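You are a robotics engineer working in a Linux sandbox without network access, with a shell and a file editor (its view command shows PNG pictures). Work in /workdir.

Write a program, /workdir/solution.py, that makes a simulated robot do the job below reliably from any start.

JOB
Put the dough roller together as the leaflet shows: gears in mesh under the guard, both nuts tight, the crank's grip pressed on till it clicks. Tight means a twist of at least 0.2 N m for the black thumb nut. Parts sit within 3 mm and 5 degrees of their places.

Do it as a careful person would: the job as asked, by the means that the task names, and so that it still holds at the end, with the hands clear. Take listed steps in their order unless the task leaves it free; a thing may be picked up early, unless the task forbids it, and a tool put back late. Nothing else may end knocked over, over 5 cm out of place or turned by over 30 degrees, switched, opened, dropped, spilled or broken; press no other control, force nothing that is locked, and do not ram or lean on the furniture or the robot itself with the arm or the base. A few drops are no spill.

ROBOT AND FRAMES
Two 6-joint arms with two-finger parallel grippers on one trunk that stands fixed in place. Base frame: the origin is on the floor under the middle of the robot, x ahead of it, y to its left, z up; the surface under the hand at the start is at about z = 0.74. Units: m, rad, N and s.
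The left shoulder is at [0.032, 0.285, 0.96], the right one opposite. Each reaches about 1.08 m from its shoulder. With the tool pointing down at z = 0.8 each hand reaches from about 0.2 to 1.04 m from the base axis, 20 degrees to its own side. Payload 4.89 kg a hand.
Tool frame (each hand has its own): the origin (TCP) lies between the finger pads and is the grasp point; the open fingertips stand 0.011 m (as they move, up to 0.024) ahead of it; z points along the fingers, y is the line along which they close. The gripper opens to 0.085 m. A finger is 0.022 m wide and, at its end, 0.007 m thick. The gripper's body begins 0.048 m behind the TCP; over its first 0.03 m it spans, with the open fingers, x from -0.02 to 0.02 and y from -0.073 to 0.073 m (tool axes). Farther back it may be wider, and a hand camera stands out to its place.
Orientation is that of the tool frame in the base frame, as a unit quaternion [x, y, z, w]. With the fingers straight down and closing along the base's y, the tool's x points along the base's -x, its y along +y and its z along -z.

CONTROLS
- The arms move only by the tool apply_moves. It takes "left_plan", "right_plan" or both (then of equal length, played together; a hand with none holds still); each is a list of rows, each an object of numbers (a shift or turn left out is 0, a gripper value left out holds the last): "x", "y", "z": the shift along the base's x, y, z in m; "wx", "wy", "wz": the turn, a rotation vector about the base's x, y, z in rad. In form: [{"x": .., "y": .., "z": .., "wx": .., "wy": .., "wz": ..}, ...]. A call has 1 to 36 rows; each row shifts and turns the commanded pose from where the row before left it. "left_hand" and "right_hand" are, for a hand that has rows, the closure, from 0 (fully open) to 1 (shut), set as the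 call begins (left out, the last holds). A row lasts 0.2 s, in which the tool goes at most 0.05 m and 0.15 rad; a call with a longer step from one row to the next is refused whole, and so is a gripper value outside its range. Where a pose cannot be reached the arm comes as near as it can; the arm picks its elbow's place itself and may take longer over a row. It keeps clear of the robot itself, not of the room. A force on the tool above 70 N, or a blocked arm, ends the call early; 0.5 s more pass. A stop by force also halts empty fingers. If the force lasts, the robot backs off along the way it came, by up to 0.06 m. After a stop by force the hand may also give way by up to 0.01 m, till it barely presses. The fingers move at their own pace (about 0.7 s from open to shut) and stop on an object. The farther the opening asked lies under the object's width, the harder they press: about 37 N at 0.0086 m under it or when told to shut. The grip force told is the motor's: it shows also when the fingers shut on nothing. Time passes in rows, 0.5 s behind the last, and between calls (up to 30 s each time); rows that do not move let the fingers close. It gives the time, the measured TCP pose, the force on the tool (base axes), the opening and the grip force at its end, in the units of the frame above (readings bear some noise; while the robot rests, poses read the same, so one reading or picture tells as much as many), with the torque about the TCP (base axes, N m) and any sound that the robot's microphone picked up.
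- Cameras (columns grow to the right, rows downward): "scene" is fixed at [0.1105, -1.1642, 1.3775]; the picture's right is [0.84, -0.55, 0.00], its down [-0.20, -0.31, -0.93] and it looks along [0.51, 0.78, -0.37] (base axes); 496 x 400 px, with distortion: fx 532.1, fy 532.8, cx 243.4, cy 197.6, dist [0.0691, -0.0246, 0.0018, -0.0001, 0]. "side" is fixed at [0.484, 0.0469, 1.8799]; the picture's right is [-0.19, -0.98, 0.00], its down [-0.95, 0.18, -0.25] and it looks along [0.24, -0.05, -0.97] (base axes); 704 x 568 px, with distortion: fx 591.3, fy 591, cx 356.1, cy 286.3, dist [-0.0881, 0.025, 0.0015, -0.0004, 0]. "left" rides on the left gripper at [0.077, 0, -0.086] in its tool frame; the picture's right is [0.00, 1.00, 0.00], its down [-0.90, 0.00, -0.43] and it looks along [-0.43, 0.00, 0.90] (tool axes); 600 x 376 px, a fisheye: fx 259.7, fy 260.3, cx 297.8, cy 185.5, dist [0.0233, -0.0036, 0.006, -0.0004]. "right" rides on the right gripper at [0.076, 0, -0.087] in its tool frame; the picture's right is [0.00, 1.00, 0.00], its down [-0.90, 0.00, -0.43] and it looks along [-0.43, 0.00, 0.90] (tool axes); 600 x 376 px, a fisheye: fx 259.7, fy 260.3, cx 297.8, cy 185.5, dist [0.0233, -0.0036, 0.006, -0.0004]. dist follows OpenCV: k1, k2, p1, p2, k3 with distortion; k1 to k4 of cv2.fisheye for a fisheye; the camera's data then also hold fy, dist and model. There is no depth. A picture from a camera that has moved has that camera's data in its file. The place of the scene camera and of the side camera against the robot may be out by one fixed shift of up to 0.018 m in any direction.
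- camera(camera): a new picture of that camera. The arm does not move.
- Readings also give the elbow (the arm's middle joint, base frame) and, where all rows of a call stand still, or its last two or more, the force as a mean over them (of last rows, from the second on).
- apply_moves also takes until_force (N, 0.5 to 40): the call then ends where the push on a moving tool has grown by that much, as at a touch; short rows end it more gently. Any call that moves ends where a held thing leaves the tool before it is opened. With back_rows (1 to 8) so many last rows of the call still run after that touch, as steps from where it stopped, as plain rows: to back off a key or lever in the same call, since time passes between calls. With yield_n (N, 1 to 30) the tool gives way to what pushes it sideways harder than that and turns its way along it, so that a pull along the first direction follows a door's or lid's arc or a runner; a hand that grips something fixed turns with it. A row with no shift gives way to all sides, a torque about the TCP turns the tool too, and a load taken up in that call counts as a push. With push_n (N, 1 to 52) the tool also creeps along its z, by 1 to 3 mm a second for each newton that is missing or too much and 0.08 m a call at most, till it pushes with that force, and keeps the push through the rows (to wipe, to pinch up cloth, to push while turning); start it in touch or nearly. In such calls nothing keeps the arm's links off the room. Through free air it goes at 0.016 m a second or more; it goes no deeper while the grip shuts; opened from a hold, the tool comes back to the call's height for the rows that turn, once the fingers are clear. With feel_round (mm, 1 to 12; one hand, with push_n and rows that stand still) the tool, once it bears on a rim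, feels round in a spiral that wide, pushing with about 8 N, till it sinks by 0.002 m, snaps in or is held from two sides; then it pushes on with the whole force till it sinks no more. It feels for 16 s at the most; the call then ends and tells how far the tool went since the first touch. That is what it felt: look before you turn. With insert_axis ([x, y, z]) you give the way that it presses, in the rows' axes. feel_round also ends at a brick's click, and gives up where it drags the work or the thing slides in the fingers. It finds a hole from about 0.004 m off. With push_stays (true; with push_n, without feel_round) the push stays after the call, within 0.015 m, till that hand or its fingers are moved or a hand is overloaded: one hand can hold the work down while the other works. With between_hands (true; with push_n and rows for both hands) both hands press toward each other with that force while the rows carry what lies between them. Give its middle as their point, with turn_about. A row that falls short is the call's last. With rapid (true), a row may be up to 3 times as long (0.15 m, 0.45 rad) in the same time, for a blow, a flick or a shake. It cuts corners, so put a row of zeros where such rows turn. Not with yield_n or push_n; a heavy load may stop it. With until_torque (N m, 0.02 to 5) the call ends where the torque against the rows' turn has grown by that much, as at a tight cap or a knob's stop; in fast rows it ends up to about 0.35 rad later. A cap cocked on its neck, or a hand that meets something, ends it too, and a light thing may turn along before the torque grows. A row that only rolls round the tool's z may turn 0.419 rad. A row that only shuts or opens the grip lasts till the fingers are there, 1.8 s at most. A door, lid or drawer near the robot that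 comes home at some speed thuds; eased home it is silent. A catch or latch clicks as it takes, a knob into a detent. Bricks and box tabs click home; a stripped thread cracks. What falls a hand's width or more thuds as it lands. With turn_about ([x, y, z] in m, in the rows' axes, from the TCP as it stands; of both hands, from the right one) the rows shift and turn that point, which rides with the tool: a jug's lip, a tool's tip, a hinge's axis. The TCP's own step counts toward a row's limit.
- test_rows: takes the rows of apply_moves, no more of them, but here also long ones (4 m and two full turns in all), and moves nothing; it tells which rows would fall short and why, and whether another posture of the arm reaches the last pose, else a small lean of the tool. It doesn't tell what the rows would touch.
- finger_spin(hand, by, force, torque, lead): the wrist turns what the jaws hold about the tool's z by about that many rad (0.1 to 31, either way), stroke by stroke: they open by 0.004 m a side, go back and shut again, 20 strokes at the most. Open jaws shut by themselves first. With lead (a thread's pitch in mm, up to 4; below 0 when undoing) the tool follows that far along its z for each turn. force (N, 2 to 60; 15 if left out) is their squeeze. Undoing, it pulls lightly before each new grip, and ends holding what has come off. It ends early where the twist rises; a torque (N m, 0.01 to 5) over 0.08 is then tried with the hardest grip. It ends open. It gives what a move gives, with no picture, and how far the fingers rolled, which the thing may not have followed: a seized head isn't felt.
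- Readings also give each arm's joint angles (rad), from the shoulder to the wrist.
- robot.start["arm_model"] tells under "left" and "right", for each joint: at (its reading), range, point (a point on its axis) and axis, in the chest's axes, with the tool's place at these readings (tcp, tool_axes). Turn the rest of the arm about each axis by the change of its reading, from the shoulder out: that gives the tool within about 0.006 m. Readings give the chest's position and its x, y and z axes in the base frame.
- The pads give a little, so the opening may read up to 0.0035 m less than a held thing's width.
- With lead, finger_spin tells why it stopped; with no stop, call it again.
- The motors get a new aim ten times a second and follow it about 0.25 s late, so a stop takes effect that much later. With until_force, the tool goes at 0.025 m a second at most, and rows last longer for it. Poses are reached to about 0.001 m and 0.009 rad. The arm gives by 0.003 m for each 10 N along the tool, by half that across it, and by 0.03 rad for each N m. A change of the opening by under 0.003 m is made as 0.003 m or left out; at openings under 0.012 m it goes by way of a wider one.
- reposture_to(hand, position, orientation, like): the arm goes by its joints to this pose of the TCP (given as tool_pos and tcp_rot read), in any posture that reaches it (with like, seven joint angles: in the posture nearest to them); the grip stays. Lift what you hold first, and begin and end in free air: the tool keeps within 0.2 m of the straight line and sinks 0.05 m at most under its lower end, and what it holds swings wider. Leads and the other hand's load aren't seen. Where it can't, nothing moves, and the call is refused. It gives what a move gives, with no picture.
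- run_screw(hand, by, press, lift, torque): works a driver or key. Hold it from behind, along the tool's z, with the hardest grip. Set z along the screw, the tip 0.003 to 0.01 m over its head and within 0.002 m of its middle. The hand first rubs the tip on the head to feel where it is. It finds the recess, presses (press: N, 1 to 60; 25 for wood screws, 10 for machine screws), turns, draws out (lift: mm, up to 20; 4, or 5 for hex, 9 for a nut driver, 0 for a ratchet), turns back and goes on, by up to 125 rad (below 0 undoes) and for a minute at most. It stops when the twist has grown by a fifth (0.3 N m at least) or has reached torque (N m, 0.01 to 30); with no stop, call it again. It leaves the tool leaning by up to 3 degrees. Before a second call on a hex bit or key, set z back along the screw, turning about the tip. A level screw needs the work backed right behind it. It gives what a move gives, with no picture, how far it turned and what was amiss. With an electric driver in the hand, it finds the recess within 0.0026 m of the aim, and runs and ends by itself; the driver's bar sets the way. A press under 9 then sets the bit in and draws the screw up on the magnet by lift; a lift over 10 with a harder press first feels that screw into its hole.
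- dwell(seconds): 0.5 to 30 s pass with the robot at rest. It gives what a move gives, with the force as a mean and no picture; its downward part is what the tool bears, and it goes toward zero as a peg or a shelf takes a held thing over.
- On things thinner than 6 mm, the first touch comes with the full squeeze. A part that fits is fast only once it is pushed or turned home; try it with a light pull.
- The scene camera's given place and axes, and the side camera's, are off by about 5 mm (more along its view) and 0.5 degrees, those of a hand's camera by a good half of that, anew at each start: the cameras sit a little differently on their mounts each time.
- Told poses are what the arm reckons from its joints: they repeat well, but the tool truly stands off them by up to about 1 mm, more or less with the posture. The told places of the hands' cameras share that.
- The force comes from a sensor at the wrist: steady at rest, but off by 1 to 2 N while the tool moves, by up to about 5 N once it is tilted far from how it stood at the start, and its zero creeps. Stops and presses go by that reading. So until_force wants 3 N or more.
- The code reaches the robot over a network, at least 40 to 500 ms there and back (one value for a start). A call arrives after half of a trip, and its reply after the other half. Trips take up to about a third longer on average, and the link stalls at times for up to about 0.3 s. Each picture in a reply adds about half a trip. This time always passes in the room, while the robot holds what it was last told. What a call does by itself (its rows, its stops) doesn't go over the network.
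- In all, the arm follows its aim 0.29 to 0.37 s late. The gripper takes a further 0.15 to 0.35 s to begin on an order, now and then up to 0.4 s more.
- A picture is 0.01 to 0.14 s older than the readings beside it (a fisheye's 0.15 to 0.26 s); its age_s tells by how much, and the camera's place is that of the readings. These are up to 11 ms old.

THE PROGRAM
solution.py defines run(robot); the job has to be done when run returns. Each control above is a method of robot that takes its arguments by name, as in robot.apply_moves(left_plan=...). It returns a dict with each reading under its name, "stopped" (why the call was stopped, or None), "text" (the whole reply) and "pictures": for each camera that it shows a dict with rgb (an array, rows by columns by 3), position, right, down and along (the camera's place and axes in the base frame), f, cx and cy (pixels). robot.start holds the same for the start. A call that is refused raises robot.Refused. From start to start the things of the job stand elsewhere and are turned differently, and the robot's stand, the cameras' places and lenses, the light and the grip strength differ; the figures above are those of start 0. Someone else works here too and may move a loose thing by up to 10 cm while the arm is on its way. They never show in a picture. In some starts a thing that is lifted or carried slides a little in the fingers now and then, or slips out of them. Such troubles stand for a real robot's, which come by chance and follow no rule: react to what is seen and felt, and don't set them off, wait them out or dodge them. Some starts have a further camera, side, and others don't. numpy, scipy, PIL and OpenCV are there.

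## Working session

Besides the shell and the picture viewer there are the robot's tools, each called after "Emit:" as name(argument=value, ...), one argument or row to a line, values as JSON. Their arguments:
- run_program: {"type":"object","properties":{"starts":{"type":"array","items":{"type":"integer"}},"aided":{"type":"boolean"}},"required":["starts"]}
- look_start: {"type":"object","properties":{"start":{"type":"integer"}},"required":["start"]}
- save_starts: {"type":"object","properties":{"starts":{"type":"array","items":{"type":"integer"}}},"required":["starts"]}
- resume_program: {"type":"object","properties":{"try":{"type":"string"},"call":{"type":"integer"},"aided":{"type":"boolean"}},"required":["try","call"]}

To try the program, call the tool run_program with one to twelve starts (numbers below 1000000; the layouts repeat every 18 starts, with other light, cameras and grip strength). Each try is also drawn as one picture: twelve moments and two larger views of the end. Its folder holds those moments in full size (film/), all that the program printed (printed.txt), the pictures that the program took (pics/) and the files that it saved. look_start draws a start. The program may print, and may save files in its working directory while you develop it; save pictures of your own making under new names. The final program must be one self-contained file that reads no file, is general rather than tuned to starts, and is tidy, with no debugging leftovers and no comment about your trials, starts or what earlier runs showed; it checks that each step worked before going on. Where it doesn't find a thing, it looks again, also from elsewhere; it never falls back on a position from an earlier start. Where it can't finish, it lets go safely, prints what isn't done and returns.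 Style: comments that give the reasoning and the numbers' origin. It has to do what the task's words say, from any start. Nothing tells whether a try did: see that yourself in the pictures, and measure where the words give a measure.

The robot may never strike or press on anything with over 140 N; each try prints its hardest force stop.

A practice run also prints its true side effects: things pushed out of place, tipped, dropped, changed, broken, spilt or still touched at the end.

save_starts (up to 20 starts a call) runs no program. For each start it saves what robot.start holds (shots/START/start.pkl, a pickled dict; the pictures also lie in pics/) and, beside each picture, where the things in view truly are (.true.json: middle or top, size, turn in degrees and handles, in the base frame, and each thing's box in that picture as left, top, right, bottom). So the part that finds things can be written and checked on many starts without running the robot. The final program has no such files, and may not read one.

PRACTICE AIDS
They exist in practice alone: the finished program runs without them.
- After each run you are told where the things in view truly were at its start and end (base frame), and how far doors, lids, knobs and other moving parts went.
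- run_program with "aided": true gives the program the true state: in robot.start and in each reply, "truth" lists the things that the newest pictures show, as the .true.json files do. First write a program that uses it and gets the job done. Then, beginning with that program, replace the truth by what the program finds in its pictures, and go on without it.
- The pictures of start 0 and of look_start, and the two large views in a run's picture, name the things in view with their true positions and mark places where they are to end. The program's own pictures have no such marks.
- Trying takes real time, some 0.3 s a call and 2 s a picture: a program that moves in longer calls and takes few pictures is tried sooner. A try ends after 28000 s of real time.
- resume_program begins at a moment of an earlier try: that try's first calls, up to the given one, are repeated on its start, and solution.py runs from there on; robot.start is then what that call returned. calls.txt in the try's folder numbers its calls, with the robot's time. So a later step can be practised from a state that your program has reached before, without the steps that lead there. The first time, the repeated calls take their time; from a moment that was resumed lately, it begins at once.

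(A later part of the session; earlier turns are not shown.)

```bash
cd /workdir && cat src/e_parts* src/f_kinds*
```

```text
# ---------------------------------------------------------------------------------------------
# The parts. All sizes (mm) were measured by fitting these shapes to close-up pictures.
# The frame's origin is on the table midway between the posts; its x runs to the gears' end.
# ---------------------------------------------------------------------------------------------

BASE_TOP, LEDGE, POST_TOP, STUD_TOP = 14.0, 104.0, 166.0, 186.5
POST_X, STUD_Y = 82.0, 20.0
# Heights at which the fitted parts come to rest.
DRIVE_AXIS, BRONZE_FOOT, TOP_AXIS = 98.1, 104.8, 133.8
KEEPER_FOOT, PLATE_FOOT, NUT_FOOT = 140.8, 166.7, 174.9
# Where the drive roller's hexagon begins, and where the crank's hub comes to rest on it.
SHOULDER, HUB_FACE = -94.0, -95.0
CRANK_THROW, CRANK_THICKNESS, GRIP_LENGTH = 68.0, 9.0, 55.9


def notched(side, seat, top, half_width, chamfer, x0, x1):
    """One side of a shaft's seat: a wall with a chamfered lip and a bevel at its foot."""
    wall = [(6.4, seat), (half_width, seat), (half_width, top), (6.4 + chamfer, top), (6.4, top - chamfer)]
    bevel = [(6.4, seat), (3.0, seat), (6.4, seat + 3.4)]
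    return [prism([(side * y, z) for y, z in section], x0, x1, "x") for section in (wall, bevel)]


def frame_shape():
    solids = [prism(rounded(-97.8, 129.8, -94.9, 94.9, 11.5), 0, BASE_TOP + 0.1),
              box(98.6, 113.6, -23.9, 23.9, BASE_TOP + 0.1, 28.3),
              box(118.9, 124.2, -20, 20, BASE_TOP + 0.1, 28.3)]
    for s in (1, -1):
        x0, x1 = s * 75.4, s * 88.6
        solids += [box(x0, x1, -27.85, 27.85, BASE_TOP + 0.1, 91.3),
                   lathe([(POST_TOP, 3), (STUD_TOP - 1, 3), (STUD_TOP, 2)], (s * POST_X, -s * STUD_Y), creases=(2,))]
        for t in (1, -1):
            prong = [(12.1, LEDGE), (27.85, LEDGE), (27.85, POST_TOP), (14.1, POST_TOP), (12.1, POST_TOP - 2)]
            solids += [prism([(t * y, z) for y, z in prong], x0, x1, "x"),
                       lathe([(BASE_TOP, 4.9), (26, 4.9), (29, 3.1)], (s * 45, t * 60), creases=(0, 1)),
                       *notched(t, 91.3, LEDGE, 27.85, 2, x0, x1)]
    return Shape(solids, step=3)


def hexagon():
    """The drive roller's end, 10 mm across its flats, up to the chamfer at its tip."""
    corner = np.arange(6) * np.pi / 3
    return prism(5.8 * np.c_[np.cos(corner), np.sin(corner)], -113.5, SHOULDER, "x")


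def roller_shape(drive):
    """Along x as in the frame. A tooth points along z; so does a flat of the drive roller's hexagon."""
    solids = [lathe([(-71.6, 15.9), (-70.7, 16.9), (70.7, 16.9), (71.6, 15.9)], axis="x", creases=(1, 2)),
              lathe([(71.6, 6), (96.9, 6)], axis="x"),
              lathe([(SHOULDER if drive else -92.3, 6), (-71.6, 6)], axis="x"),
              lathe([(96.9, 14), (106.9, 14)], axis="x", creases=())]
    solids += [hexagon()] * drive
    tooth = np.array([(13.5, -2.6), (17, -2.3), (20.2, -0.7), (20.2, 0.7), (17, 2.3), (13.5, 2.6)])
    solids += [prism(tooth @ turn(EZ, 30 * k)[:2, :2], 96.9, 106.9, "x") for k in range(12)]
    return Shape(solids, step=2.5)


def block_shape(height, seat=None):
    solids = [box(-10.45, 10.45, -11.25, 11.25, 0, seat or height)]
    for t in (1, -1):
        solids += [box(s * 7.55, s * 10.45, t * 11.25, t * 17.15, 0, height) for s in (1, -1)]
        if seat:
            solids += notched(t, seat, height, 11.25, 2.6, -10.45, 10.45)
    return Shape(solids, step=1.5)


def guard_shape():
    """Open below and toward -x."""
    return Shape([box(7.5, 10.5, -27.4, 27.4, 0, 146), box(-10.5, 7.5, -24.4, 24.4, 143, 146),
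                  box(-10.5, 7.5, 24.4, 27.4, 0, 146), box(-10.5, 7.5, -27.4, -24.4, 0, 146)], step=3)


def plate_shape():
    return Shape([prism(rounded(-91.9, 91.9, -28, 28, 4), 0, 8)],
                 [ring(radius, z, (s * POST_X, -s * STUD_Y)) for s in (1, -1) for z, radius in ((8, 3.4), (0, 4.5))],
                 step=2.5)


def nut_shape():
    return Shape([lathe([(5, 12.95), (14.4, 12.95)]), lathe([(0, 7.8), (5, 7.8)], creases=(0,))],
                 [ring(3.5, 14.4), ring(4.0, 0)], step=1.5)


def dough_table_shape():
    return Shape([box(-64.9, 64.9, -26, 26, 0, 3), box(-64.9, 64.9, -26, 26, 95.5, 98.5),
                  box(64.9, 68.9, -26, 26, 0, 116), box(-68.9, -64.9, -26, 26, 0, 116)],
                 [ring(5.4, z, (s * 45, 0)) for s in (1, -1) for z in (0, 3)], step=3)


def crank_shape():
    """The hub's socket opens toward -z; the arm runs along x."""
    return Shape([lathe([(0, 11.95), (21.8, 11.95), (22.6, 11.15)], creases=(0, 1)),
                  box(10, 61.5, -7, 7, 0, 8.8), lathe([(0, 9), (8.8, 9)], (CRANK_THROW, 0)),
                  lathe([(8.8, 4), (38.7, 4), (39.7, 3)], (CRANK_THROW, 0), creases=(0, 2))], step=1.5)


def grip_shape():
    """The bore opens toward -z."""
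    return Shape([lathe([(0, 8.95), (32, 11.45), (49.8, 11.45), (GRIP_LENGTH, 7.85)])], [ring(4.3, 0)], step=1.5)


def rack_shape():
    """The board under the rollers, which lie along its x."""
    chocks = [box(x - 5, x + 5, y - 20, y + 20, 8, 17) for x in (-50, 50) for y in (-36, 36)]
    return Shape([box(-75, 75, -65, 65, 0, 8)] + chocks, step=5)


def plate_board_shape():
    """The board under the top plate, with two battens, and a holder at its +x end."""
    battens = [box(x - 6, x + 6, -27, 27, 8, 15.5) for x in (-105, 15)]
    return Shape([box(-150, 150, -33, 33, 0, 8), box(97, 127, -23, 23, 8, 28)] + battens, step=5)


def on_leaflet(y, z, behind=0.0):
    """A point of the card, which leans back along +x by 30 degrees."""
    return (z - 5) * np.tan(np.radians(30)) + behind, y, z


def leaflet_shape():
    """The card on its foot. It is cut into strips, so that boxes fit it closely."""
    def strip(low, high):
        section = [on_leaflet(0, z, behind)[::2] for behind, z in ((0, low), (3, low), (3, high), (0, high))]
        return prism(section, -210, 210, "y")
    heights = np.linspace(5, 265, 9)
    return Shape([*map(strip, heights, heights[1:]), box(0, 193, -210, 210, 0, 5)], step=12)


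# Where the leaflet's pictures show the frame's blue base, as (y, z).
LEAFLET_BLUES = [(160, 180), (82, 178), (0, 178), (-80, 178), (-160, 178), (160, 100), (82, 100), (0, 100),
                 (-82, 100), (-183, 118), (130, 45), (-165, 25), (-165, 63)]


class Kind:
    """A sort of thing: its shape, its colours, the ways it can lie, and its symmetries."""

    def __init__(self, name, shape, colour, clarity, downs=(-EZ,), turns=(np.eye(4),), perch=None, gold_from=None):
        """clarity is the quality that judge() usually gives the real thing; downs holds the directions
        that can point down; perch is the height (mm) at which it lies on its board."""
        self.name, self.shape, self.clarity, self.turns = name, shape, clarity, np.array(turns)
        # Poses on a level surface, with the middle over the origin; the usual one comes first.
        self.rests = [self._resting(unit(down)) for down in downs]
        self.first_rest = self.rests[0] if perch is None else shift(*(-shape.middle[:2]), perch * MM)
        inner = self._inner_points()
        golden = inner[:, 0] > (np.inf if gold_from is None else gold_from * MM)
        self.patches = [(colour, inner[~golden])] + [("gold", inner[golden])] * bool(golden.any())
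        self.grasps, self.widths, self.grasp_costs = np.zeros((0, 4, 4)), np.zeros(0), np.zeros(0)
        self.spheres = self._cover()

    def _resting(self, down):
        tilt = turn(unit(np.cross(down, -EZ)) if down[2] < 0.99 else EX, np.degrees(np.arccos(-down[2])))
        x, y, _ = apply(tilt, self.shape.middle)
        return shift(-x, -y, -apply(tilt, self.shape.corners)[:, 2].min()) @ tilt

    def footing(self, T):
        """The height of the surface that the thing would rest on at T."""
        return apply(T, self.shape.corners)[:, 2].min()

    def nearest_turn(self, T, like):
        """T under the symmetry that brings it nearest to the other pose."""
        poses = T @ self.turns
        return poses[np.einsum("nij,ij->n", poses[:, :3, :3], like[:3, :3]).argmax()]

    def misfit(self, A, B):
        """Distance (m) and angle (degrees) between two poses; a round part's spin does not count."""
        middle = shift(*self.shape.middle)
        distance, angle = gap_between(self.nearest_turn(A, B) @ middle, B @ middle)
        if len(self.turns) > 4:
            axis = unit(twist_between(*self.turns[:2])[3:])
            angle = np.degrees(np.arccos(min(1, (A[:3, :3] @ axis) @ (B[:3, :3] @ axis))))
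        return distance, angle

    def alike(self, A, B):
        distance, angle = gap_between(self.nearest_turn(A, B), B)
        return distance < 6 * MM and angle < 20

    def _inner_points(self):
        """Points spread through the solids: wherever they are seen from, they show the surface."""
        random = np.random.default_rng(0)
        total = sum(np.prod(half) for _, half in self.shape.boxes)
        points = np.concatenate([middle + half * random.uniform(-0.8, 0.8, (int(150 * np.prod(half) / total), 3))
                                 for middle, half in self.shape.boxes])
        return points[self.shape.distance(points) < 0]

    def _cover(self):
        """Small spheres over the surface, by which a carried thing is kept clear of the others."""
        points = np.r_[self.shape.corners, self.shape.edges[:, :3], self.shape.outline(np.ones(3))[0]]
        cell = max(0.008, self.shape.radius / 6)
        points = points[np.unique(np.round(points / cell), axis=0, return_index=True)[1]]
        return np.c_[points, np.full(len(points), 2 * MM)]

    def pinch(self, point, across, width, bites, toward=-EZ, leans=range(-180, 180, 15), cost=0.0):
        """Adds the grasps that close across the given direction on a point (mm), with the fingertips
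        each of the bites (mm) past it, leaning every way that leaves the hand clear of the part."""
        body = Obstacles(-1, [(self.shape, np.eye(4))])
        spheres = hand_spheres((width + 10) * MM)
        for lean, bite, side in itertools.product(leans, bites, (1, -1)):
            z = apply(turn(across, lean), toward)
            tcp = np.array(point) * MM + z * (bite * MM - finger_lead(width * MM))
            grasp = pose(axes_from(z, side * np.array(across)), tcp)
            if body.clearance(placed(grasp, spheres)) > 0.5 * MM or self.name.endswith("roller"):
                self.grasps = np.r_[self.grasps, [grasp]]
                self.widths = np.r_[self.widths, width * MM]
                self.grasp_costs = np.r_[self.grasp_costs, cost + 0.12 * (max(bites) - bite)]


def spun(axis, count):
    return [turn(axis, 360 * k / count) for k in range(count)]


class Kinds:
    """All kinds. Grasp widths are the measured sizes; bites keep the fingertips off the neighbours."""

    def __init__(self):
        sides = (-EZ, EX, EY, EZ)
        self.frame = Kind("frame", frame_shape(), "blue", 0.6)
        self.leaflet = Kind("leaflet", leaflet_shape(), "pale", 0.35)
        self.leaflet.patches.append(("blue", MM * np.array([on_leaflet(y, z) for y, z in LEAFLET_BLUES])))
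        self.rack = Kind("rollers' rack", rack_shape(), "wood", 0.4)
        self.board = Kind("plate's board", plate_board_shape(), "wood", 0.4)
        # On the table a roller lies on its gear and its body's far end, at a slope of 0.9 degrees.
        lying = [(-0.016, 0, -1)]
        self.drive = Kind("drive roller", roller_shape(True), "pale", 0.4, lying, spun(EX, 6), 28.8, gold_from=96)
        self.top = Kind("top roller", roller_shape(False), "pale", 0.4, lying, spun(EX, 12), 28.8, gold_from=96)
        self.bronze = Kind("bronze block", block_shape(35.4, 22.8), "gold", 0.48, sides, spun(EZ, 2))
        self.keeper = Kind("keeper", block_shape(25), "dark", 0.5, sides[:3],
                           spun(EZ, 2) + [shift(z=25 * MM) @ turn(axis, 180) for axis in (EX, EY)])
        self.guard = Kind("guard", guard_shape(), "red", 0.68, (-EZ, -EX, EX, EY, -EY))
        self.plate = Kind("top plate", plate_shape(), "pale", 0.72, turns=spun(EZ, 2), perch=15.5)
        self.nut = Kind("thumb nut", nut_shape(), "dark", 0.72, (-EZ, EZ, EX), spun(EZ, 24))
        self.table = Kind("dough table", dough_table_shape(), "pale", 0.56, (-EZ, EY, EZ, EX), spun(EZ, 2))
        self.crank = Kind("crank", crank_shape(), "pale", 0.56, (-EZ, (0.044, 1, 0), (0.044, -1, 0)))
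        # The grip lies on its cone, whose flank slopes by 2.5 in 32.
        self.grip = Kind("crank grip", grip_shape(), "brown", 0.7, ((32, 0, -2.5), -EZ, EZ), spun(EZ, 24))
        self._add_grasps()
        # The loose parts and their numbers, the plainest first: each one found is ruled out for the next.
        # Both rollers are looked for as the short one.
        self.stock = [(self.guard, 1), (self.plate, 1), (self.top, 2), (self.table, 2), (self.bronze, 2),
                      (self.grip, 1), (self.nut, 2), (self.keeper, 2), (self.crank, 1)]
        self.fixtures = self.frame, self.leaflet, self.rack, self.board

    def _add_grasps(self):
        for s in (1, -1):
            self.frame.pinch((s * POST_X, s * STUD_Y, 150), EX, 13.2, [14], leans=range(-40, 41, 10))
        for roller, roll in itertools.product((self.drive, self.top), np.arange(-30, 31, 7.5)):
            # The gear draws the centre of mass about 12 mm toward its end.
            roller.pinch((12, 0, 0), turn(EX, roll)[:3, 1], 33.8, [9], -turn(EX, roll)[:3, 2], range(-45, 46, 15))
        for block, height in ((self.bronze, 35.4), (self.keeper, 25)):
            block.pinch((0, 0, height - 6), EX, 20.9, [1, 3, 6, 10], leans=range(-60, 61, 15))
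            block.pinch((0, 0, height / 2), EX, 20.9, [3, 8], cost=1)
            block.pinch((0, 0, height / 2), EY, 34.3, [0, 5], cost=1)
        self.guard.pinch((0, 0, 134), EY, 54.8, [0, 6, 12], leans=range(-90, 91, 15))
        self.guard.pinch((0, 0, 80), EY, 54.8, [2, 6], cost=1)
        self.guard.pinch((0, 0, 134), EX, 21, [6, 12], leans=range(-90, 91, 15), cost=2)
        self.plate.pinch((0, 0, 4), EY, 56, [0, 2.5, 5, 8], leans=range(-45, 46, 15))
        self.nut.pinch((0, 0, 9.7), EY, 25.9, [0, 2.5, 5])
        for x in (-66.9, 66.9):
            self.table.pinch((x, 0, 108), EX, 4, [2, 5, 8], leans=range(-45, 46, 15))
            for y in (-17, 17):
                self.table.pinch((x, y, 60), EX, 4, [8], cost=2)
        self.crank.pinch((0, 0, 13), EY, 23.9, [1, 4, 8, 11], leans=range(-60, 61, 15))
        self.crank.pinch((CRANK_THROW, 0, 28), EX, 8, [1, 5], cost=2)
        self.grip.pinch((0, 0, 38), EY, 22.9, [3, 6, 9])
```

```bash
cd /workdir && cat src/i_find* src/j_world*
```

```text
# ---------------------------------------------------------------------------------------------
# Finding things by outline and colour
# ---------------------------------------------------------------------------------------------

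def ramp(value, zero, one):
    return np.clip((value - zero) / (one - zero), 0, 1)


def colour_match(colour, rgb, table):
    """How well pixels match a colour, from 0 to 1. Colours are logarithms of ratios to the table's
    own, which takes out exposure and cast; the bounds enclose what the parts were seen to span."""
    red, light, blue = np.moveaxis(np.log(rgb + 8) - np.log(table + 8), -1, 0)
    red, blue = red - light, blue - light
    cool = blue - red
    if colour == "blue":
        return ramp(cool, 0.25, 0.5)
    if colour == "red":
        return ramp(red, 0.22, 0.38) * ramp(blue, -0.35, -0.2)
    if colour == "gold":
        return ramp(blue, -0.12, -0.3) * ramp(light, 0.1, -0.1)
    if colour == "brown":
        return ramp(red, 0.04, 0.13) * ramp(red, 0.5, 0.38) * ramp(blue, -0.32, -0.2) * ramp(light, -0.25, -0.5)
    if colour == "dark":
        return ramp(light, -0.2, -0.5) * ramp(cool, -0.05, 0.05) * ramp(cool, 0.5, 0.35)
    if colour == "table":
        return ramp(np.abs(cool), 0.11, 0.05) * ramp(light, -0.5, -0.3)
    if colour == "wood":
        return ramp(cool, -0.06, -0.16) * ramp(light, -0.7, -0.4)
    # Steel and white plastic are just a little cooler than the table, or blown out.
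    cooler = np.maximum(ramp(cool, -0.03, 0.08), 0.7 * ramp(rgb.min(-1), 235, 250))
    return cooler * ramp(cool, 0.45, 0.3) * ramp(light, -1.0, -0.6)


class Overhead:
    """What the views show on level planes, as if seen from straight above, in cells of 3 mm."""

    CELL, LAYER, DIRECTIONS = 3 * MM, 8 * MM, 8

    def __init__(self, views, floor, low, high):
        self.views, self.floor, self.low = views, floor, np.array(low)
        self.size = 8 * np.ceil((np.array(high) - low) / self.CELL / 8).astype(int)
        self.maps = {}

    def _warp(self, view, layer):
        """The view's pixels under each cell and their weights, worked out for every eighth cell."""
        x, y = np.meshgrid(*(self.low[k] + self.CELL * (np.arange(0, self.size[k], 8) + 3.5) for k in (0, 1)),
                           indexing="ij")
        points = np.stack([x, y, 0 * x + self.floor + layer * self.LAYER], -1)
        sight = points - view.camera[:3, 3]
        slant = (sight[..., :2] ** 2).sum(-1) / sight[..., 2] ** 2
        weight = view.worth * np.exp(-slant) / (sight ** 2).sum(-1) * (sight @ view.camera[:3, 2] > 0)
        pixels, weight = (cv2.resize(a.astype(np.float32), tuple(map(int, self.size[::-1])))
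                          for a in (view.project(points), weight))
        return pixels, weight * cv2.remap(view.open_pixels, pixels, None, cv2.INTER_NEAREST)

    def _blend(self, layer, measure):
        total, weights = 0, 1e-3
        for view in self.views:
            pixels, weight = self._warp(view, layer)
            if weight.max() > 0:
                total, weights = total + measure(view, pixels) * weight[..., None], weights + weight
        return total / weights[..., None] if np.ndim(total) else np.zeros((*self.size, 2), np.float32)

    @staticmethod
    def _edge_field(view, pixels):
        """Gradients with doubled angles, so that both signs agree, and with their length capped."""
        flat = cv2.remap(view.smooth, pixels, None, cv2.INTER_LINEAR)
        dx, dy = cv2.Sobel(flat, -1, 0, 1, scale=0.125), cv2.Sobel(flat, -1, 1, 0, scale=0.125)
        xx, yy, xy = (cv2.transform(p, np.ones((1, 3))) for p in (dx * dx, dy * dy, dx * dy))
        return np.dstack([xx - yy, 2 * xy]) / (xx + yy + 10.0 ** 2)[..., None]

    def evidence(self, layer, channel):
        """A map, from 0 to 255, of a colour (by name) or of edges (by their normal's direction)."""
        if (layer, channel) not in self.maps:
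            if isinstance(channel, str):
                found = {channel: self._blend(layer, lambda view, pixels: cv2.remap(
                    view.colour(channel), pixels, None, cv2.INTER_LINEAR)[..., None])[..., 0]}
            else:
                field = self._blend(layer, self._edge_field)
                found = {k: 255 * cv2.dilate(field @ np.float32([np.cos(a), np.sin(a)]), np.ones((3, 3)))
                         for k, a in enumerate(np.arange(self.DIRECTIONS) * 2 * np.pi / self.DIRECTIONS)}
            self.maps.update({(layer, k): np.clip(v, 0, 255).astype(np.uint8) for k, v in found.items()})
        return self.maps[layer, channel]

    def _mean_evidence(self, points, channels):
        """For each cell, the mean evidence at these points, taken from that cell."""
        total = np.zeros(self.size, np.uint16)
        for (i, j), z, channel in zip(np.round(points[:, :2] / self.CELL).astype(int), points[:, 2], channels):
            rows, columns = self.size
            source = self.evidence(int(round(z / self.LAYER)), channel)
            total[max(-i, 0):rows - max(i, 0), max(-j, 0):columns - max(j, 0)] += \
                source[max(i, 0):rows - max(-i, 0), max(j, 0):columns - max(-j, 0)]
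        return total * np.float32(1 / 255 / len(points))

    def proposals(self, kind, rest, count, free):
        """The likeliest poses of a kind that lies this way, at cells whose middles pass free()."""
        eye = apply(inverse(rest), 0.7 * EZ)
        points, tangents = kind.shape.outline(eye)
        level = (np.abs(tangents @ rest[2, :3]) < 0.3) & ~kind.shape.hides(eye, points)
        points, tangents = (some(a[level], 60) for a in (points, tangents))
        patches = [(colour, apply(rest, some(inner, 20))) for colour, inner in kind.patches]
        for _, inner in patches:
            inner[:, 2] = np.round(inner[:, 2] / self.LAYER / 2) * self.LAYER * 2
        # Turns in steps that move the farthest point by two cells.
        span = np.linalg.norm(apply(rest, points)[:, :2], axis=1).max()
        best, best_yaw = np.zeros(self.size, np.float32), np.zeros(self.size, np.float32)
        for yaw in np.linspace(0, 360, max(24, int(np.pi * span / self.CELL)), endpoint=False):
            T = turn(EZ, yaw) @ rest
            along = tangents @ T[:3, :3].T
            normals = np.round(np.arctan2(along[:, 0], -along[:, 1]) / np.pi * self.DIRECTIONS).astype(int)
            score = self._mean_evidence(apply(T, points), (normals % self.DIRECTIONS).tolist())
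            for colour, inner in patches:
                score *= 0.15 + self._mean_evidence(apply(turn(EZ, yaw), inner), [colour] * len(inner))
            best_yaw[score > best] = yaw
            best = np.maximum(best, score)
        # Likenesses in the leaflet's print or on the next table have none of our table round them.
        around = (span + 0.02) * np.array([T[:3, 0] for T in spun(EZ, 16)])
        best *= 0.3 + 0.7 * ramp(self._mean_evidence(around, ["table"] * 16), 0.1, 0.45)
        cells = np.argwhere((best == cv2.dilate(best, np.ones((7, 7)))) & (best > 0.05))
        cells = cells[np.argsort(-best[tuple(cells.T)])][:400]
        spots = np.c_[self.low + cells * self.CELL, np.full(len(cells), self.floor)]
        keep = free(spots + apply(rest, kind.shape.middle))
        return [(best[i, j], shift(*spot) @ turn(EZ, best_yaw[i, j]) @ rest)
                for (i, j), spot in zip(cells[keep][:count], spots[keep])]


def some(rows, count):
    return rows[np.linspace(0, len(rows) - 1, min(count, len(rows))).astype(int)]


def best_views(kind, T, views, others, count):
    """The views that show the most of a thing, and the largest."""
    points = apply(T, some(kind.patches[0][1], 20))
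    worth = [view.worth * view.pixels_per_metre(points.mean(0)) ** 2 * view.free(points, others).mean()
             for view in views]
    return [views[k] for k in np.argsort(worth)[::-1][:count] if worth[k] > 0.1 * max(worth)]


def judge(kind, T, views, others):
    """How well the views bear out a kind at T, from 0 to 1, and the weight of the evidence.

    The weight grows with each edge sample that is found and shrinks with each that is missing,
    so it tells between two poses that look much alike."""
    support = np.concatenate([np.zeros(0)] + [edge_support(kind.shape, T, view, others) for view in views])
    shares = []
    for colour, points in kind.patches:
        points = apply(T, points)
        matches = [view.sample(view.colour(colour), view.project(points[free])[None])[0] / 255
                   for view in views for free in [view.free(points, others)] if free.any()]
        shares += [np.concatenate(matches).mean()] if matches else []
    if len(support) < 8:
        return 0.0, -1e3
    return support.mean() * np.sqrt(min(shares, default=1)), (support - 0.4).sum()


def flipped(kind, T, rests):
    """The other ways in which a thing could lie in the same box, of those that are allowed."""
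    middle = shift(*kind.shape.middle)
    for axis in np.eye(3):
        flip = middle @ turn(axis, 180) @ inverse(middle)
        if not kind.alike(flip, np.eye(4)):
            for S, rest in itertools.product(kind.turns, rests):
                # The turn from the resting pose has to be one about the vertical, or nearly.
                tip = T @ flip @ S @ inverse(rest)
                if tip[2, 2] > np.cos(np.radians(12)):
                    x, y, _ = apply(T, kind.shape.middle)
                    yield pose(levelled(tip)[:3, :3], (x, y, kind.footing(T) - kind.footing(rest))) @ rest
                    break


def refine(kind, T, views, others, off, rests=(), askew=0.15):
    """Fits a thing that lies within off (mm) of T and within askew (mm and degrees) of its height
    and level, also the other ways round that rests allow. Returns the best pose and its quality."""
    give = (off, off, askew, askew, askew, 8)
    reaches = [reach for reach in (12, 8, 5, 3) if reach <= off] + [2, 1]
    T = fit(kind.shape, T, views, others, give, reaches)
    rivals = [T] + [fit(kind.shape, U, views, others, give, reaches[-3:]) for U in flipped(kind, T, rests)]
    qualities, weights = np.array([judge(kind, U, views, others) for U in rivals]).T
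    return rivals[weights.argmax()], qualities[weights.argmax()]


def fit_roll(kind, T, views, others, rolls):
    """A roller's pose, turned about its axis as its teeth show; the fit starts from each of the rolls."""
    rivals = [fit(kind.shape, T @ turn(EX, roll), views, others, (0.5, 0.3, 0.3, 5, 0.2, 0.2), (1.5, 1, 0.7),
                  T[:3, :3]) for roll in rolls]
    return max(rivals, key=lambda U: judge(kind, U, views, others)[1])


def calibrate(shape, T, views, others, mounts):
    """Fits the frame's pose and both cameras' mounts to many views of it; returns the pose.

    Each view may also be off by itself a little, as the told tool pose is by up to 1 mm."""
    sizes = [(8, 8, 0.3, 0.03, 0.03, 3)] + [(4, 4, 4, 0.3, 0.3, 0.3)] * 2 + [(0.4, 0.4, 0.4, 0.04, 0.04, 0.04)] * len(views)
    prior = (1.5 / (np.array(sizes) * np.repeat([MM, np.pi / 180], 3))).ravel() ** 2
    total = np.zeros(len(prior))
    for count, reach in enumerate((9, 7, 5, 4, 3, 2, 2, 2)):
        if count % 3 == 0:
            edges = [view.visible_edges(shape, T, others) for view in views]
        blocks = []
        for k, (view, samples) in enumerate(zip(views, edges)):
            if len(samples[0]):
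                points, rates, offsets, strength = view.edge_terms(T, samples, reach)
                rows = np.zeros((len(points), len(sizes), 6))
                rows[:, 0] = twist_rows(points, rates, T[:3, 3])
                rows[:, 1 + HANDS.index(view.name)] = rows[:, 3 + k] = \
                    -twist_rows(points, rates, view.camera[:3, 3]) @ np.kron(np.eye(2), view.camera[:3, :3])
                blocks.append(np.c_[rows.reshape(len(points), -1), offsets, strength])
        terms = np.concatenate(blocks)
        step, _ = robust_step(terms[:, :-2], *terms[:, -2:].T, max(0.5, reach / 3), prior, -total)
        total += step
        frame_step, *steps = step.reshape(-1, 6)
        T = twisted(T, frame_step)
        for hand, twist in zip(HANDS, steps):
            mounts[hand] = mounts[hand] @ twisted(np.eye(4), twist)
        for view, twist in zip(views, steps[2:]):
            view.slack = view.slack @ twisted(np.eye(4), twist)
    return T


# ---------------------------------------------------------------------------------------------
# What is where
# ---------------------------------------------------------------------------------------------

class Thing:
    def __init__(self, kind, T, quality=1.0):
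        self.kind, self.pose, self.quality = kind, T, quality
        # Its pose in the frame's axes, once it has been fitted.
        self.seat = None
        # Whether it has fallen, and so may lie askew.
        self.fallen = False

    @property
    def middle(self):
        return apply(self.pose, self.kind.shape.middle)


class World:
    """The things on the table, as last seen."""

    # Where things are looked for, from (x, y) to (x, y): a little more than the arms can reach.
    AREA = (0.15, -0.8), (1.25, 0.85)

    def __init__(self):
        self.kinds, self.things = Kinds(), []
        # Until the leaflet, the tallest thing, is found, it may be anywhere beyond the shoulders.
        self.unseen = [(Shape([box(290, 1300, -1000, 1000, 0, 275)], step=500), shift(z=FLOOR))]
        # The lines (normal and offset) round that part of the table on which things were seen to stand.
        self.bounds = None

    def all(self, kind):
        return [thing for thing in self.things if thing.kind is kind]

    @property
    def frame(self):
        return self.all(self.kinds.frame)[0]

    @property
    def fitted(self):
        return [thing for thing in self.things if thing.seat is not None]

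    @property
    def loose(self):
        return [thing for thing in self.things if thing.seat is None and thing.kind not in self.kinds.fixtures]

    def items(self, *without):
        return [(thing.kind.shape, thing.pose) for thing in self.things if thing not in without]

    def move(self, thing, T):
        """Notes a new pose; the frame takes along what is fitted to it."""
        thing.pose = T
        if thing.kind is self.kinds.frame:
            for part in self.fitted:
                part.pose = T @ part.seat
        elif thing.seat is not None:
            thing.seat = inverse(self.frame.pose) @ T

    def mark_bounds(self):
        corners = np.concatenate([apply(T, shape.corners) for shape, T in self.items()])
        self.bounds = ConvexHull(corners[:, :2]).equations

    def inland(self, points):
        """How far points lie within the bounds."""
        return -(points[..., :2] @ self.bounds[:, :2].T + self.bounds[:, 2]).max(-1)

    def ground(self, points, without):
        """The height over the table of the frame's base or the board that lies at each point, else 0."""
        heights = np.zeros(len(points))
        for thing in self.things:
            if thing.kind in (self.kinds.frame, self.kinds.rack, self.kinds.board) and thing not in without:
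                middle, half = thing.kind.shape.boxes[0]
                heights[(np.abs(apply(inverse(thing.pose), points) - middle) < half)[:, :2].all(1)] = 2 * half[2]
        return heights

    def search(self, kind, overhead, rests, count, without=(), hints=(), askew=0.15):
        """Things of this kind that are not yet known, as the views show them, the best first."""
        others = self.items(*without)

        def grounded(points, rest):
            return points + EZ * self.ground(points, without)[:, None] * (kind.footing(rest) < MM)

        def free(points):
            gaps = [shape.distance(apply(inverse(T), points)) for shape, T in others]
            return np.min(gaps + [np.ones(len(points))], 0) > 0.3 * np.ptp(kind.shape.corners, axis=0).min()

        proposals = [(score, pose(T[:3, :3], grounded(T[None, :3, 3], rest)[0])) for rest in rests
                     for score, T in overhead.proposals(kind, rest, count, lambda at: free(grounded(at, rest)))]
        proposals = sorted(proposals, key=lambda found: -found[0])[:count] + [(1.0, T) for T in hints]
        ranked = []
        for score, T in proposals:
            views = best_views(kind, T, overhead.views, others, 5)
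            T, quality = refine(kind, T, views, others, 12 if kind.shape.radius > 0.2 else 8, rests, askew)
            ranked.append((quality * np.sqrt(score), Thing(kind, T, quality)))
        things = []
        for _, thing in sorted(ranked, key=lambda pair: -pair[0]):
            if all(np.linalg.norm(thing.middle - better.middle) > 0.02 for better in things):
                things.append(thing)
        return things
```

```bash
cd /workdir && cat src/k_mover* src/l_plan*
```

```text
# ---------------------------------------------------------------------------------------------
# Getting about
# ---------------------------------------------------------------------------------------------

# An idle arm waits folded at its own side, out of the other one's way.
PARKED = joints_for("right", shift(0.3, -0.62, 1.2) @ DOWN)


def raised(q, angle):
    """The posture with the shoulder drawn back and the tool's direction kept."""
    return q - angle * np.array([0, 1, 0, 1, 0, 0])


def joint_line(hand, a, b, step, swing):
    """Postures after a up to b, so close that the tool goes at most step (m) and swing (rad)."""
    count = 4
    while True:
        postures = np.linspace(a, b, count + 1)
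        tools = tool_at(hand, postures)
        steps = np.linalg.norm(np.diff(tools[:, :3, 3], axis=0), axis=1)
        cosines = (np.einsum("nij,nij->n", tools[1:, :3, :3], tools[:-1, :3, :3]) - 1) / 2
        excess = max(steps.max() / step, np.arccos(min(1, cosines.min())) / swing)
        if excess <= 1:
            return postures[1:]
        count = int(count * excess) + 1


@functools.lru_cache
def viewpoints(distance, elevations):
    """Tool poses whose camera sees the origin 12 degrees above the picture's middle, past the fingers."""
    return np.array([turn(EZ, azimuth) @ turn(EY, 90 + elevation) @ shift(z=-distance) @ turn(EZ, roll)
                     @ turn(EX, -12) @ inverse(CAMERA_ON_TOOL) for elevation in elevations
                     for azimuth in range(0, 360, 30) for roll in range(0, 360, 30)])


class Mover:
    """Takes the arms from pose to pose without touching anything."""

    # Long ways are gone this high over the table: above the guard, the tallest loose part,
    # in case somebody has put it elsewhere.
    TRAVEL_HEIGHT = 0.16
    MARGIN = 0.012

    def __init__(self, arms, world):
        self.arms, self.world = arms, world
        # For each hand, None or the thing that it holds and that thing's pose in the tool frame.
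        self.loads = {hand: None for hand in HANDS}

    def obstacles(self, hand, *without, other_at=None):
        """What this hand has to spare; the other arm counts where it is, or at the joints given."""
        held = [load[0] for load in self.loads.values() if load]
        other = OTHER[hand]
        other_arm = stout_spheres(other, self.arms.joints(other) if other_at is None else other_at)
        return Obstacles(FLOOR, self.world.items(*held, *without) + self.world.unseen, other_arm)

    def _spheres(self, hand):
        spheres = hand_spheres(self.arms.opening(hand))
        if self.loads[hand]:
            thing, in_hand = self.loads[hand]
            spheres = np.r_[spheres, placed(in_hand, thing.kind.spheres)]
        return spheres

    def route(self, hand, goal):
        """Postures to pass through on the way to the joints goal, with the goal as the last."""
        start, spheres, obstacles = self.arms.joints(hand), self._spheres(hand), self.obstacles(hand)
        ceiling = FLOOR + self.TRAVEL_HEIGHT

        def room(postures):
            return min(obstacles.clearance(placed(tool_at(hand, postures), spheres)),
                       obstacles.arm_clearance(hand, postures))

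        def lowest(postures):
            return placed(tool_at(hand, postures), spheres)[..., 2].min() - 0.004

        def clear(a, b):
            # Near an end that is itself close to something, it is enough not to come closer.
            margin = min([self.MARGIN] + [0.8 * room(end) for end in (a, b) if end is start or end is goal])
            postures = joint_line(hand, a, b, 0.015, 0.1)
            return all(room(part) > margin for part in np.array_split(postures, len(postures) // 8 + 1))

        def aloft(q, extra, straight):
            """A posture above the ceiling: straight up if that is asked and in reach, else swung up."""
            above = joints_for(hand, moved(tool_at(hand, q), EZ * (max(0, ceiling - lowest(q)) + 0.4 * extra)))
            if straight and np.isfinite(strain(above)):
                return above
            angle = next((angle for angle in np.arange(0, 0.9, 0.03) if lowest(raised(q, angle)) > ceiling), 0.9)
            return raised(q, angle + extra)

        distance, angle = gap_between(tool_at(hand, start), tool_at(hand, goal))
        if (distance < 0.06 and angle < 30 or lowest(np.linspace(start, goal, 12)) > ceiling) and clear(start, goal):
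            return [goal]
        random = np.random.default_rng(0)
        for attempt in range(200):
            # First simply higher and higher, then with ever wider detours.
            spread = max(0, attempt - 11) / 200 * np.array([0.6, 0.6, 0.9, 0.9, 0.9, 1.5])
            vias = [aloft(end, 0.08 * (attempt % 6), attempt % 12 < 6) + spread * random.normal(size=6)
                    for end in (start, goal)]
            if np.isfinite(strain(np.array(vias))).all() and lowest(np.linspace(*vias, 12)) > ceiling - 0.01:
                if clear(start, vias[0]) and clear(vias[1], goal) and clear(*vias):
                    return [*vias, goal]
        raise Setback("there is no free way for the arm")

    def go(self, hand, goal, alone=True):
        """Brings the tool to goal; the other arm makes room first, unless it is wanted where it is."""
        if alone:
            self.park(OTHER[hand])
        joints = joints_for(hand, goal)
        if not np.isfinite(strain(joints)):
            raise Setback("a pose is out of reach")
        # Rows stay under the robot's limits of 0.05 m and 0.15 rad; loads are carried more slowly.
        step = 0.035 if self.loads[hand] else 0.047
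        path, last = [], self.arms.joints(hand)
        for posture in self.route(hand, joints):
            if np.abs(posture - last).max() > 1e-3:
                path += list(tool_at(hand, joint_line(hand, last, posture, step, 0.135)))
                path.append(path[-1])
            last = posture
        stopped = self.arms.follow({hand: path + [goal]}, rest=1)
        if stopped:
            raise Setback(stopped)

    def park(self, hand):
        if np.abs(self.arms.joints(hand) - PARKED).max() > 0.05:
            self.go(hand, tool_at(hand, PARKED), alone=False)

    def look(self, hand):
        if self.loads[hand]:
            thing, in_hand = self.loads[hand]
            thing.pose = self.arms.tool(hand) @ in_hand
        return self.arms.look(hand, self.world.items())

    def look_at(self, target, distance, elevations, hands=HANDS, unlike=(), through=(), alone=True):
        """An empty hand's picture of a point from that far, if possible from other sides than the views in unlike.
        The things in through may stand in the line of sight."""
        tools = moved(viewpoints(distance, elevations), target)
        cameras = tools @ CAMERA_ON_TOOL
        costs, postures = [], []
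        for hand in hands:
            postures.append(joints_for(hand, tools))
            cost = strain(postures[-1]) + 0.15 * np.nan_to_num(np.abs(postures[-1] - self.arms.joints(hand))).sum(1)
            cost += 5 * np.linalg.norm(apply(MIRROR[hand], ARM_BASE) - target)
            for view in unlike:
                same_side = unit(cameras[:, :3, 3] - target) @ unit(view.camera[:3, 3] - target)
                same_roll = cameras[:, :3, 0] @ view.camera[:3, 0]
                cost += 3 * np.exp(4 * (same_side - 1)) + 1.5 * np.exp(1.5 * (same_roll - 1))
            costs.append(cost + 1.5 * (1 + tools[:, 2, 2]))
        blockers = [(shape, inverse(T)) for shape, T in self.world.items(*through)]
        obstacles = [self.obstacles(hand, other_at=PARKED if alone else None) for hand in hands]
        for k, n in zip(*np.unravel_index(np.argsort(costs, axis=None), np.shape(costs))):
            if not np.isfinite(costs[k][n]):
                break
            hand, spheres = hands[k], placed(tools[n], hand_spheres(FULL_OPENING))
            if (spheres[:, 2].min() > FLOOR + self.TRAVEL_HEIGHT
                    and min(obstacles[k].clearance(spheres), obstacles[k].arm_clearance(hand, postures[k][n])) > 0.03
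                    and not any(shape.hides(apply(back, cameras[n, :3, 3]), apply(back, [target]), 0.005)[0]
                                for shape, back in blockers)):
                self.go(hand, tools[n], alone)
                self.arms.open_to(hand, FULL_OPENING)
                return self.look(hand)
        if distance > 0.5:
            raise Setback("no camera can be brought to look there")
        return self.look_at(target, distance + 0.06, elevations, hands, unlike, through, alone)


# ---------------------------------------------------------------------------------------------
# Choosing hands and grasps
# ---------------------------------------------------------------------------------------------

class Stop:
    """A pose at which a part is taken or let go, and what each grasp of each hand costs there.

    Costs start as lower bounds from reach and lean. The slow test for room is made on demand."""

    # The open hand comes and goes along its fingers, over this length.
    RUN_IN = 0.045
    # The gap on either side between the open fingers and the part: the widest that fits is used.
    PLAYS = 0.009, 0.004

    def __init__(self, kind, T, items, way=(0.045 * EZ,), liking=None):
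        """way holds the shifts from T that the part comes through, the farthest first. liking gives
        further costs of tool poses. The other arm is parked meanwhile."""
        self.kind, self.pose, self.items, self.way = kind, T, items, np.reshape(way, (-1, 3))
        tools = (T @ kind.turns)[:, None] @ kind.grasps
        # The wrist would meet the table at more than 65 degrees from the vertical.
        upright = -tools[..., 2, 2]
        costs = np.where(upright > 0.42, kind.grasp_costs + 3 * (1 - upright), np.inf)
        for width in np.unique(kind.widths):
            spheres = hand_spheres(width)
            lowest = (tools[..., 2, :3] @ spheres[:, :3].T - spheres[:, 3]).min(-1) + tools[..., 2, 3]
            costs[(kind.widths == width) & (lowest < FLOOR + MM)] = np.inf
        costs = costs + (liking(tools) if liking else 0)
        self.costs = np.array([costs + strain(joints_for(hand, tools)) for hand in HANDS], np.float32)
        self.best, self.plays = self.costs.min(1), {}

    def obstacles(self):
        return {hand: Obstacles(FLOOR, self.items, stout_spheres(OTHER[hand], PARKED)) for hand in HANDS}

    def choice(self, h, j):
        """The cheapest variant of grasp j for hand h: the part's pose under its symmetry, and the play."""
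        m = self.costs[h, :, j].argmin()
        return self.pose @ self.kind.turns[m], self.plays[h, m, j]

    def settled(self, h, j):
        """Whether the cost of this grasp is exact; if it is not, one more variant is tested."""
        m = self.costs[h, :, j].argmin()
        if (h, m, j) in self.plays:
            return True
        tool = self.pose @ self.kind.turns[m] @ self.kind.grasps[j]
        cost, self.plays[h, m, j] = self._crowding(HANDS[h], tool, self.kind.widths[j])
        self.costs[h, m, j] += cost
        self.best[h, j] = self.costs[h, :, j].min()
        return False

    def _crowding(self, hand, tool, width):
        obstacles = self.obstacles[hand]
        corners = np.r_[self.way, np.zeros((1, 3))]
        shifts = np.concatenate([np.linspace(a, b, 3, endpoint=False) for a, b in zip(corners, corners[1:])]
                                + [corners[-1:]])
        carried = np.array([moved(tool, by) for by in shifts])
        backed = np.array([tool @ shift(z=-back) for back in np.linspace(0, self.RUN_IN, 4)])
        gap = obstacles.clearance(placed(carried, hand_spheres(width)))
        if gap > MM and obstacles.arm_clearance(hand, joints_for(hand, np.r_[carried[::3], backed[-1:]])) > 0.012:
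            for play in self.PLAYS:
                open_gap = obstacles.clearance(placed(backed, hand_spheres(width + 2 * play)))
                if open_gap > (3 * MM if play > self.PLAYS[-1] else MM):
                    return 2 * (1 - ramp(min(gap, open_gap), 0, 7 * MM)) ** 2 + 0.3 * (play < self.PLAYS[0]), play
        return np.inf, 0.0

    def cheapest(self):
        """The cost, hand and grasp of the best way to hold the part here."""
        while True:
            h, j = np.unravel_index(self.best.argmin(), self.best.shape)
            if not np.isfinite(self.best[h, j]) or self.settled(h, j):
                return self.best[h, j], h, j


# Setting a part down and taking it anew is worth this much awkwardness.
REGRASP_COST = 6.0


def plan_carries(start, goals, waysides=(), most=3):
    """The cheapest chain of carries from start to one of the goals, by way of the wayside stops.
    Returns its cost and a list of (from, to, hand, grasp), which is empty if there is no chain."""
    stops = [*goals, *waysides]
    table = np.array([stop.best for stop in stops]).reshape(len(stops), -1)
    while True:
        # rests[k] holds, for each stop, the cost from there on with at most k more carries.
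        rests = [np.where(np.arange(len(stops)) < len(goals), 0, np.inf)]
        for _ in range(most - 1 if waysides else 0):
            onward = (table + (table + rests[-1][:, None]).min(0)).min(1) + REGRASP_COST
            rests.append(np.minimum(rests[0], onward))
        chain, here, total = [], start, None
        for rest in rests[::-1]:
            costs = here.best.ravel() + table + rest[:, None]
            k, grasp = np.unravel_index(costs.argmin(), costs.shape)
            total = costs[k, grasp] if total is None else total
            if not np.isfinite(total):
                return total, []
            chain.append((here, stops[k], *np.unravel_index(grasp, here.best.shape)))
            here = stops[k]
            if k < len(goals):
                break
        if all(stop.settled(h, j) for *ends, h, j in chain for stop in ends):
            return total, chain
        for _, stop, _, _ in chain:
            table[stops.index(stop)] = stop.best.ravel()
```

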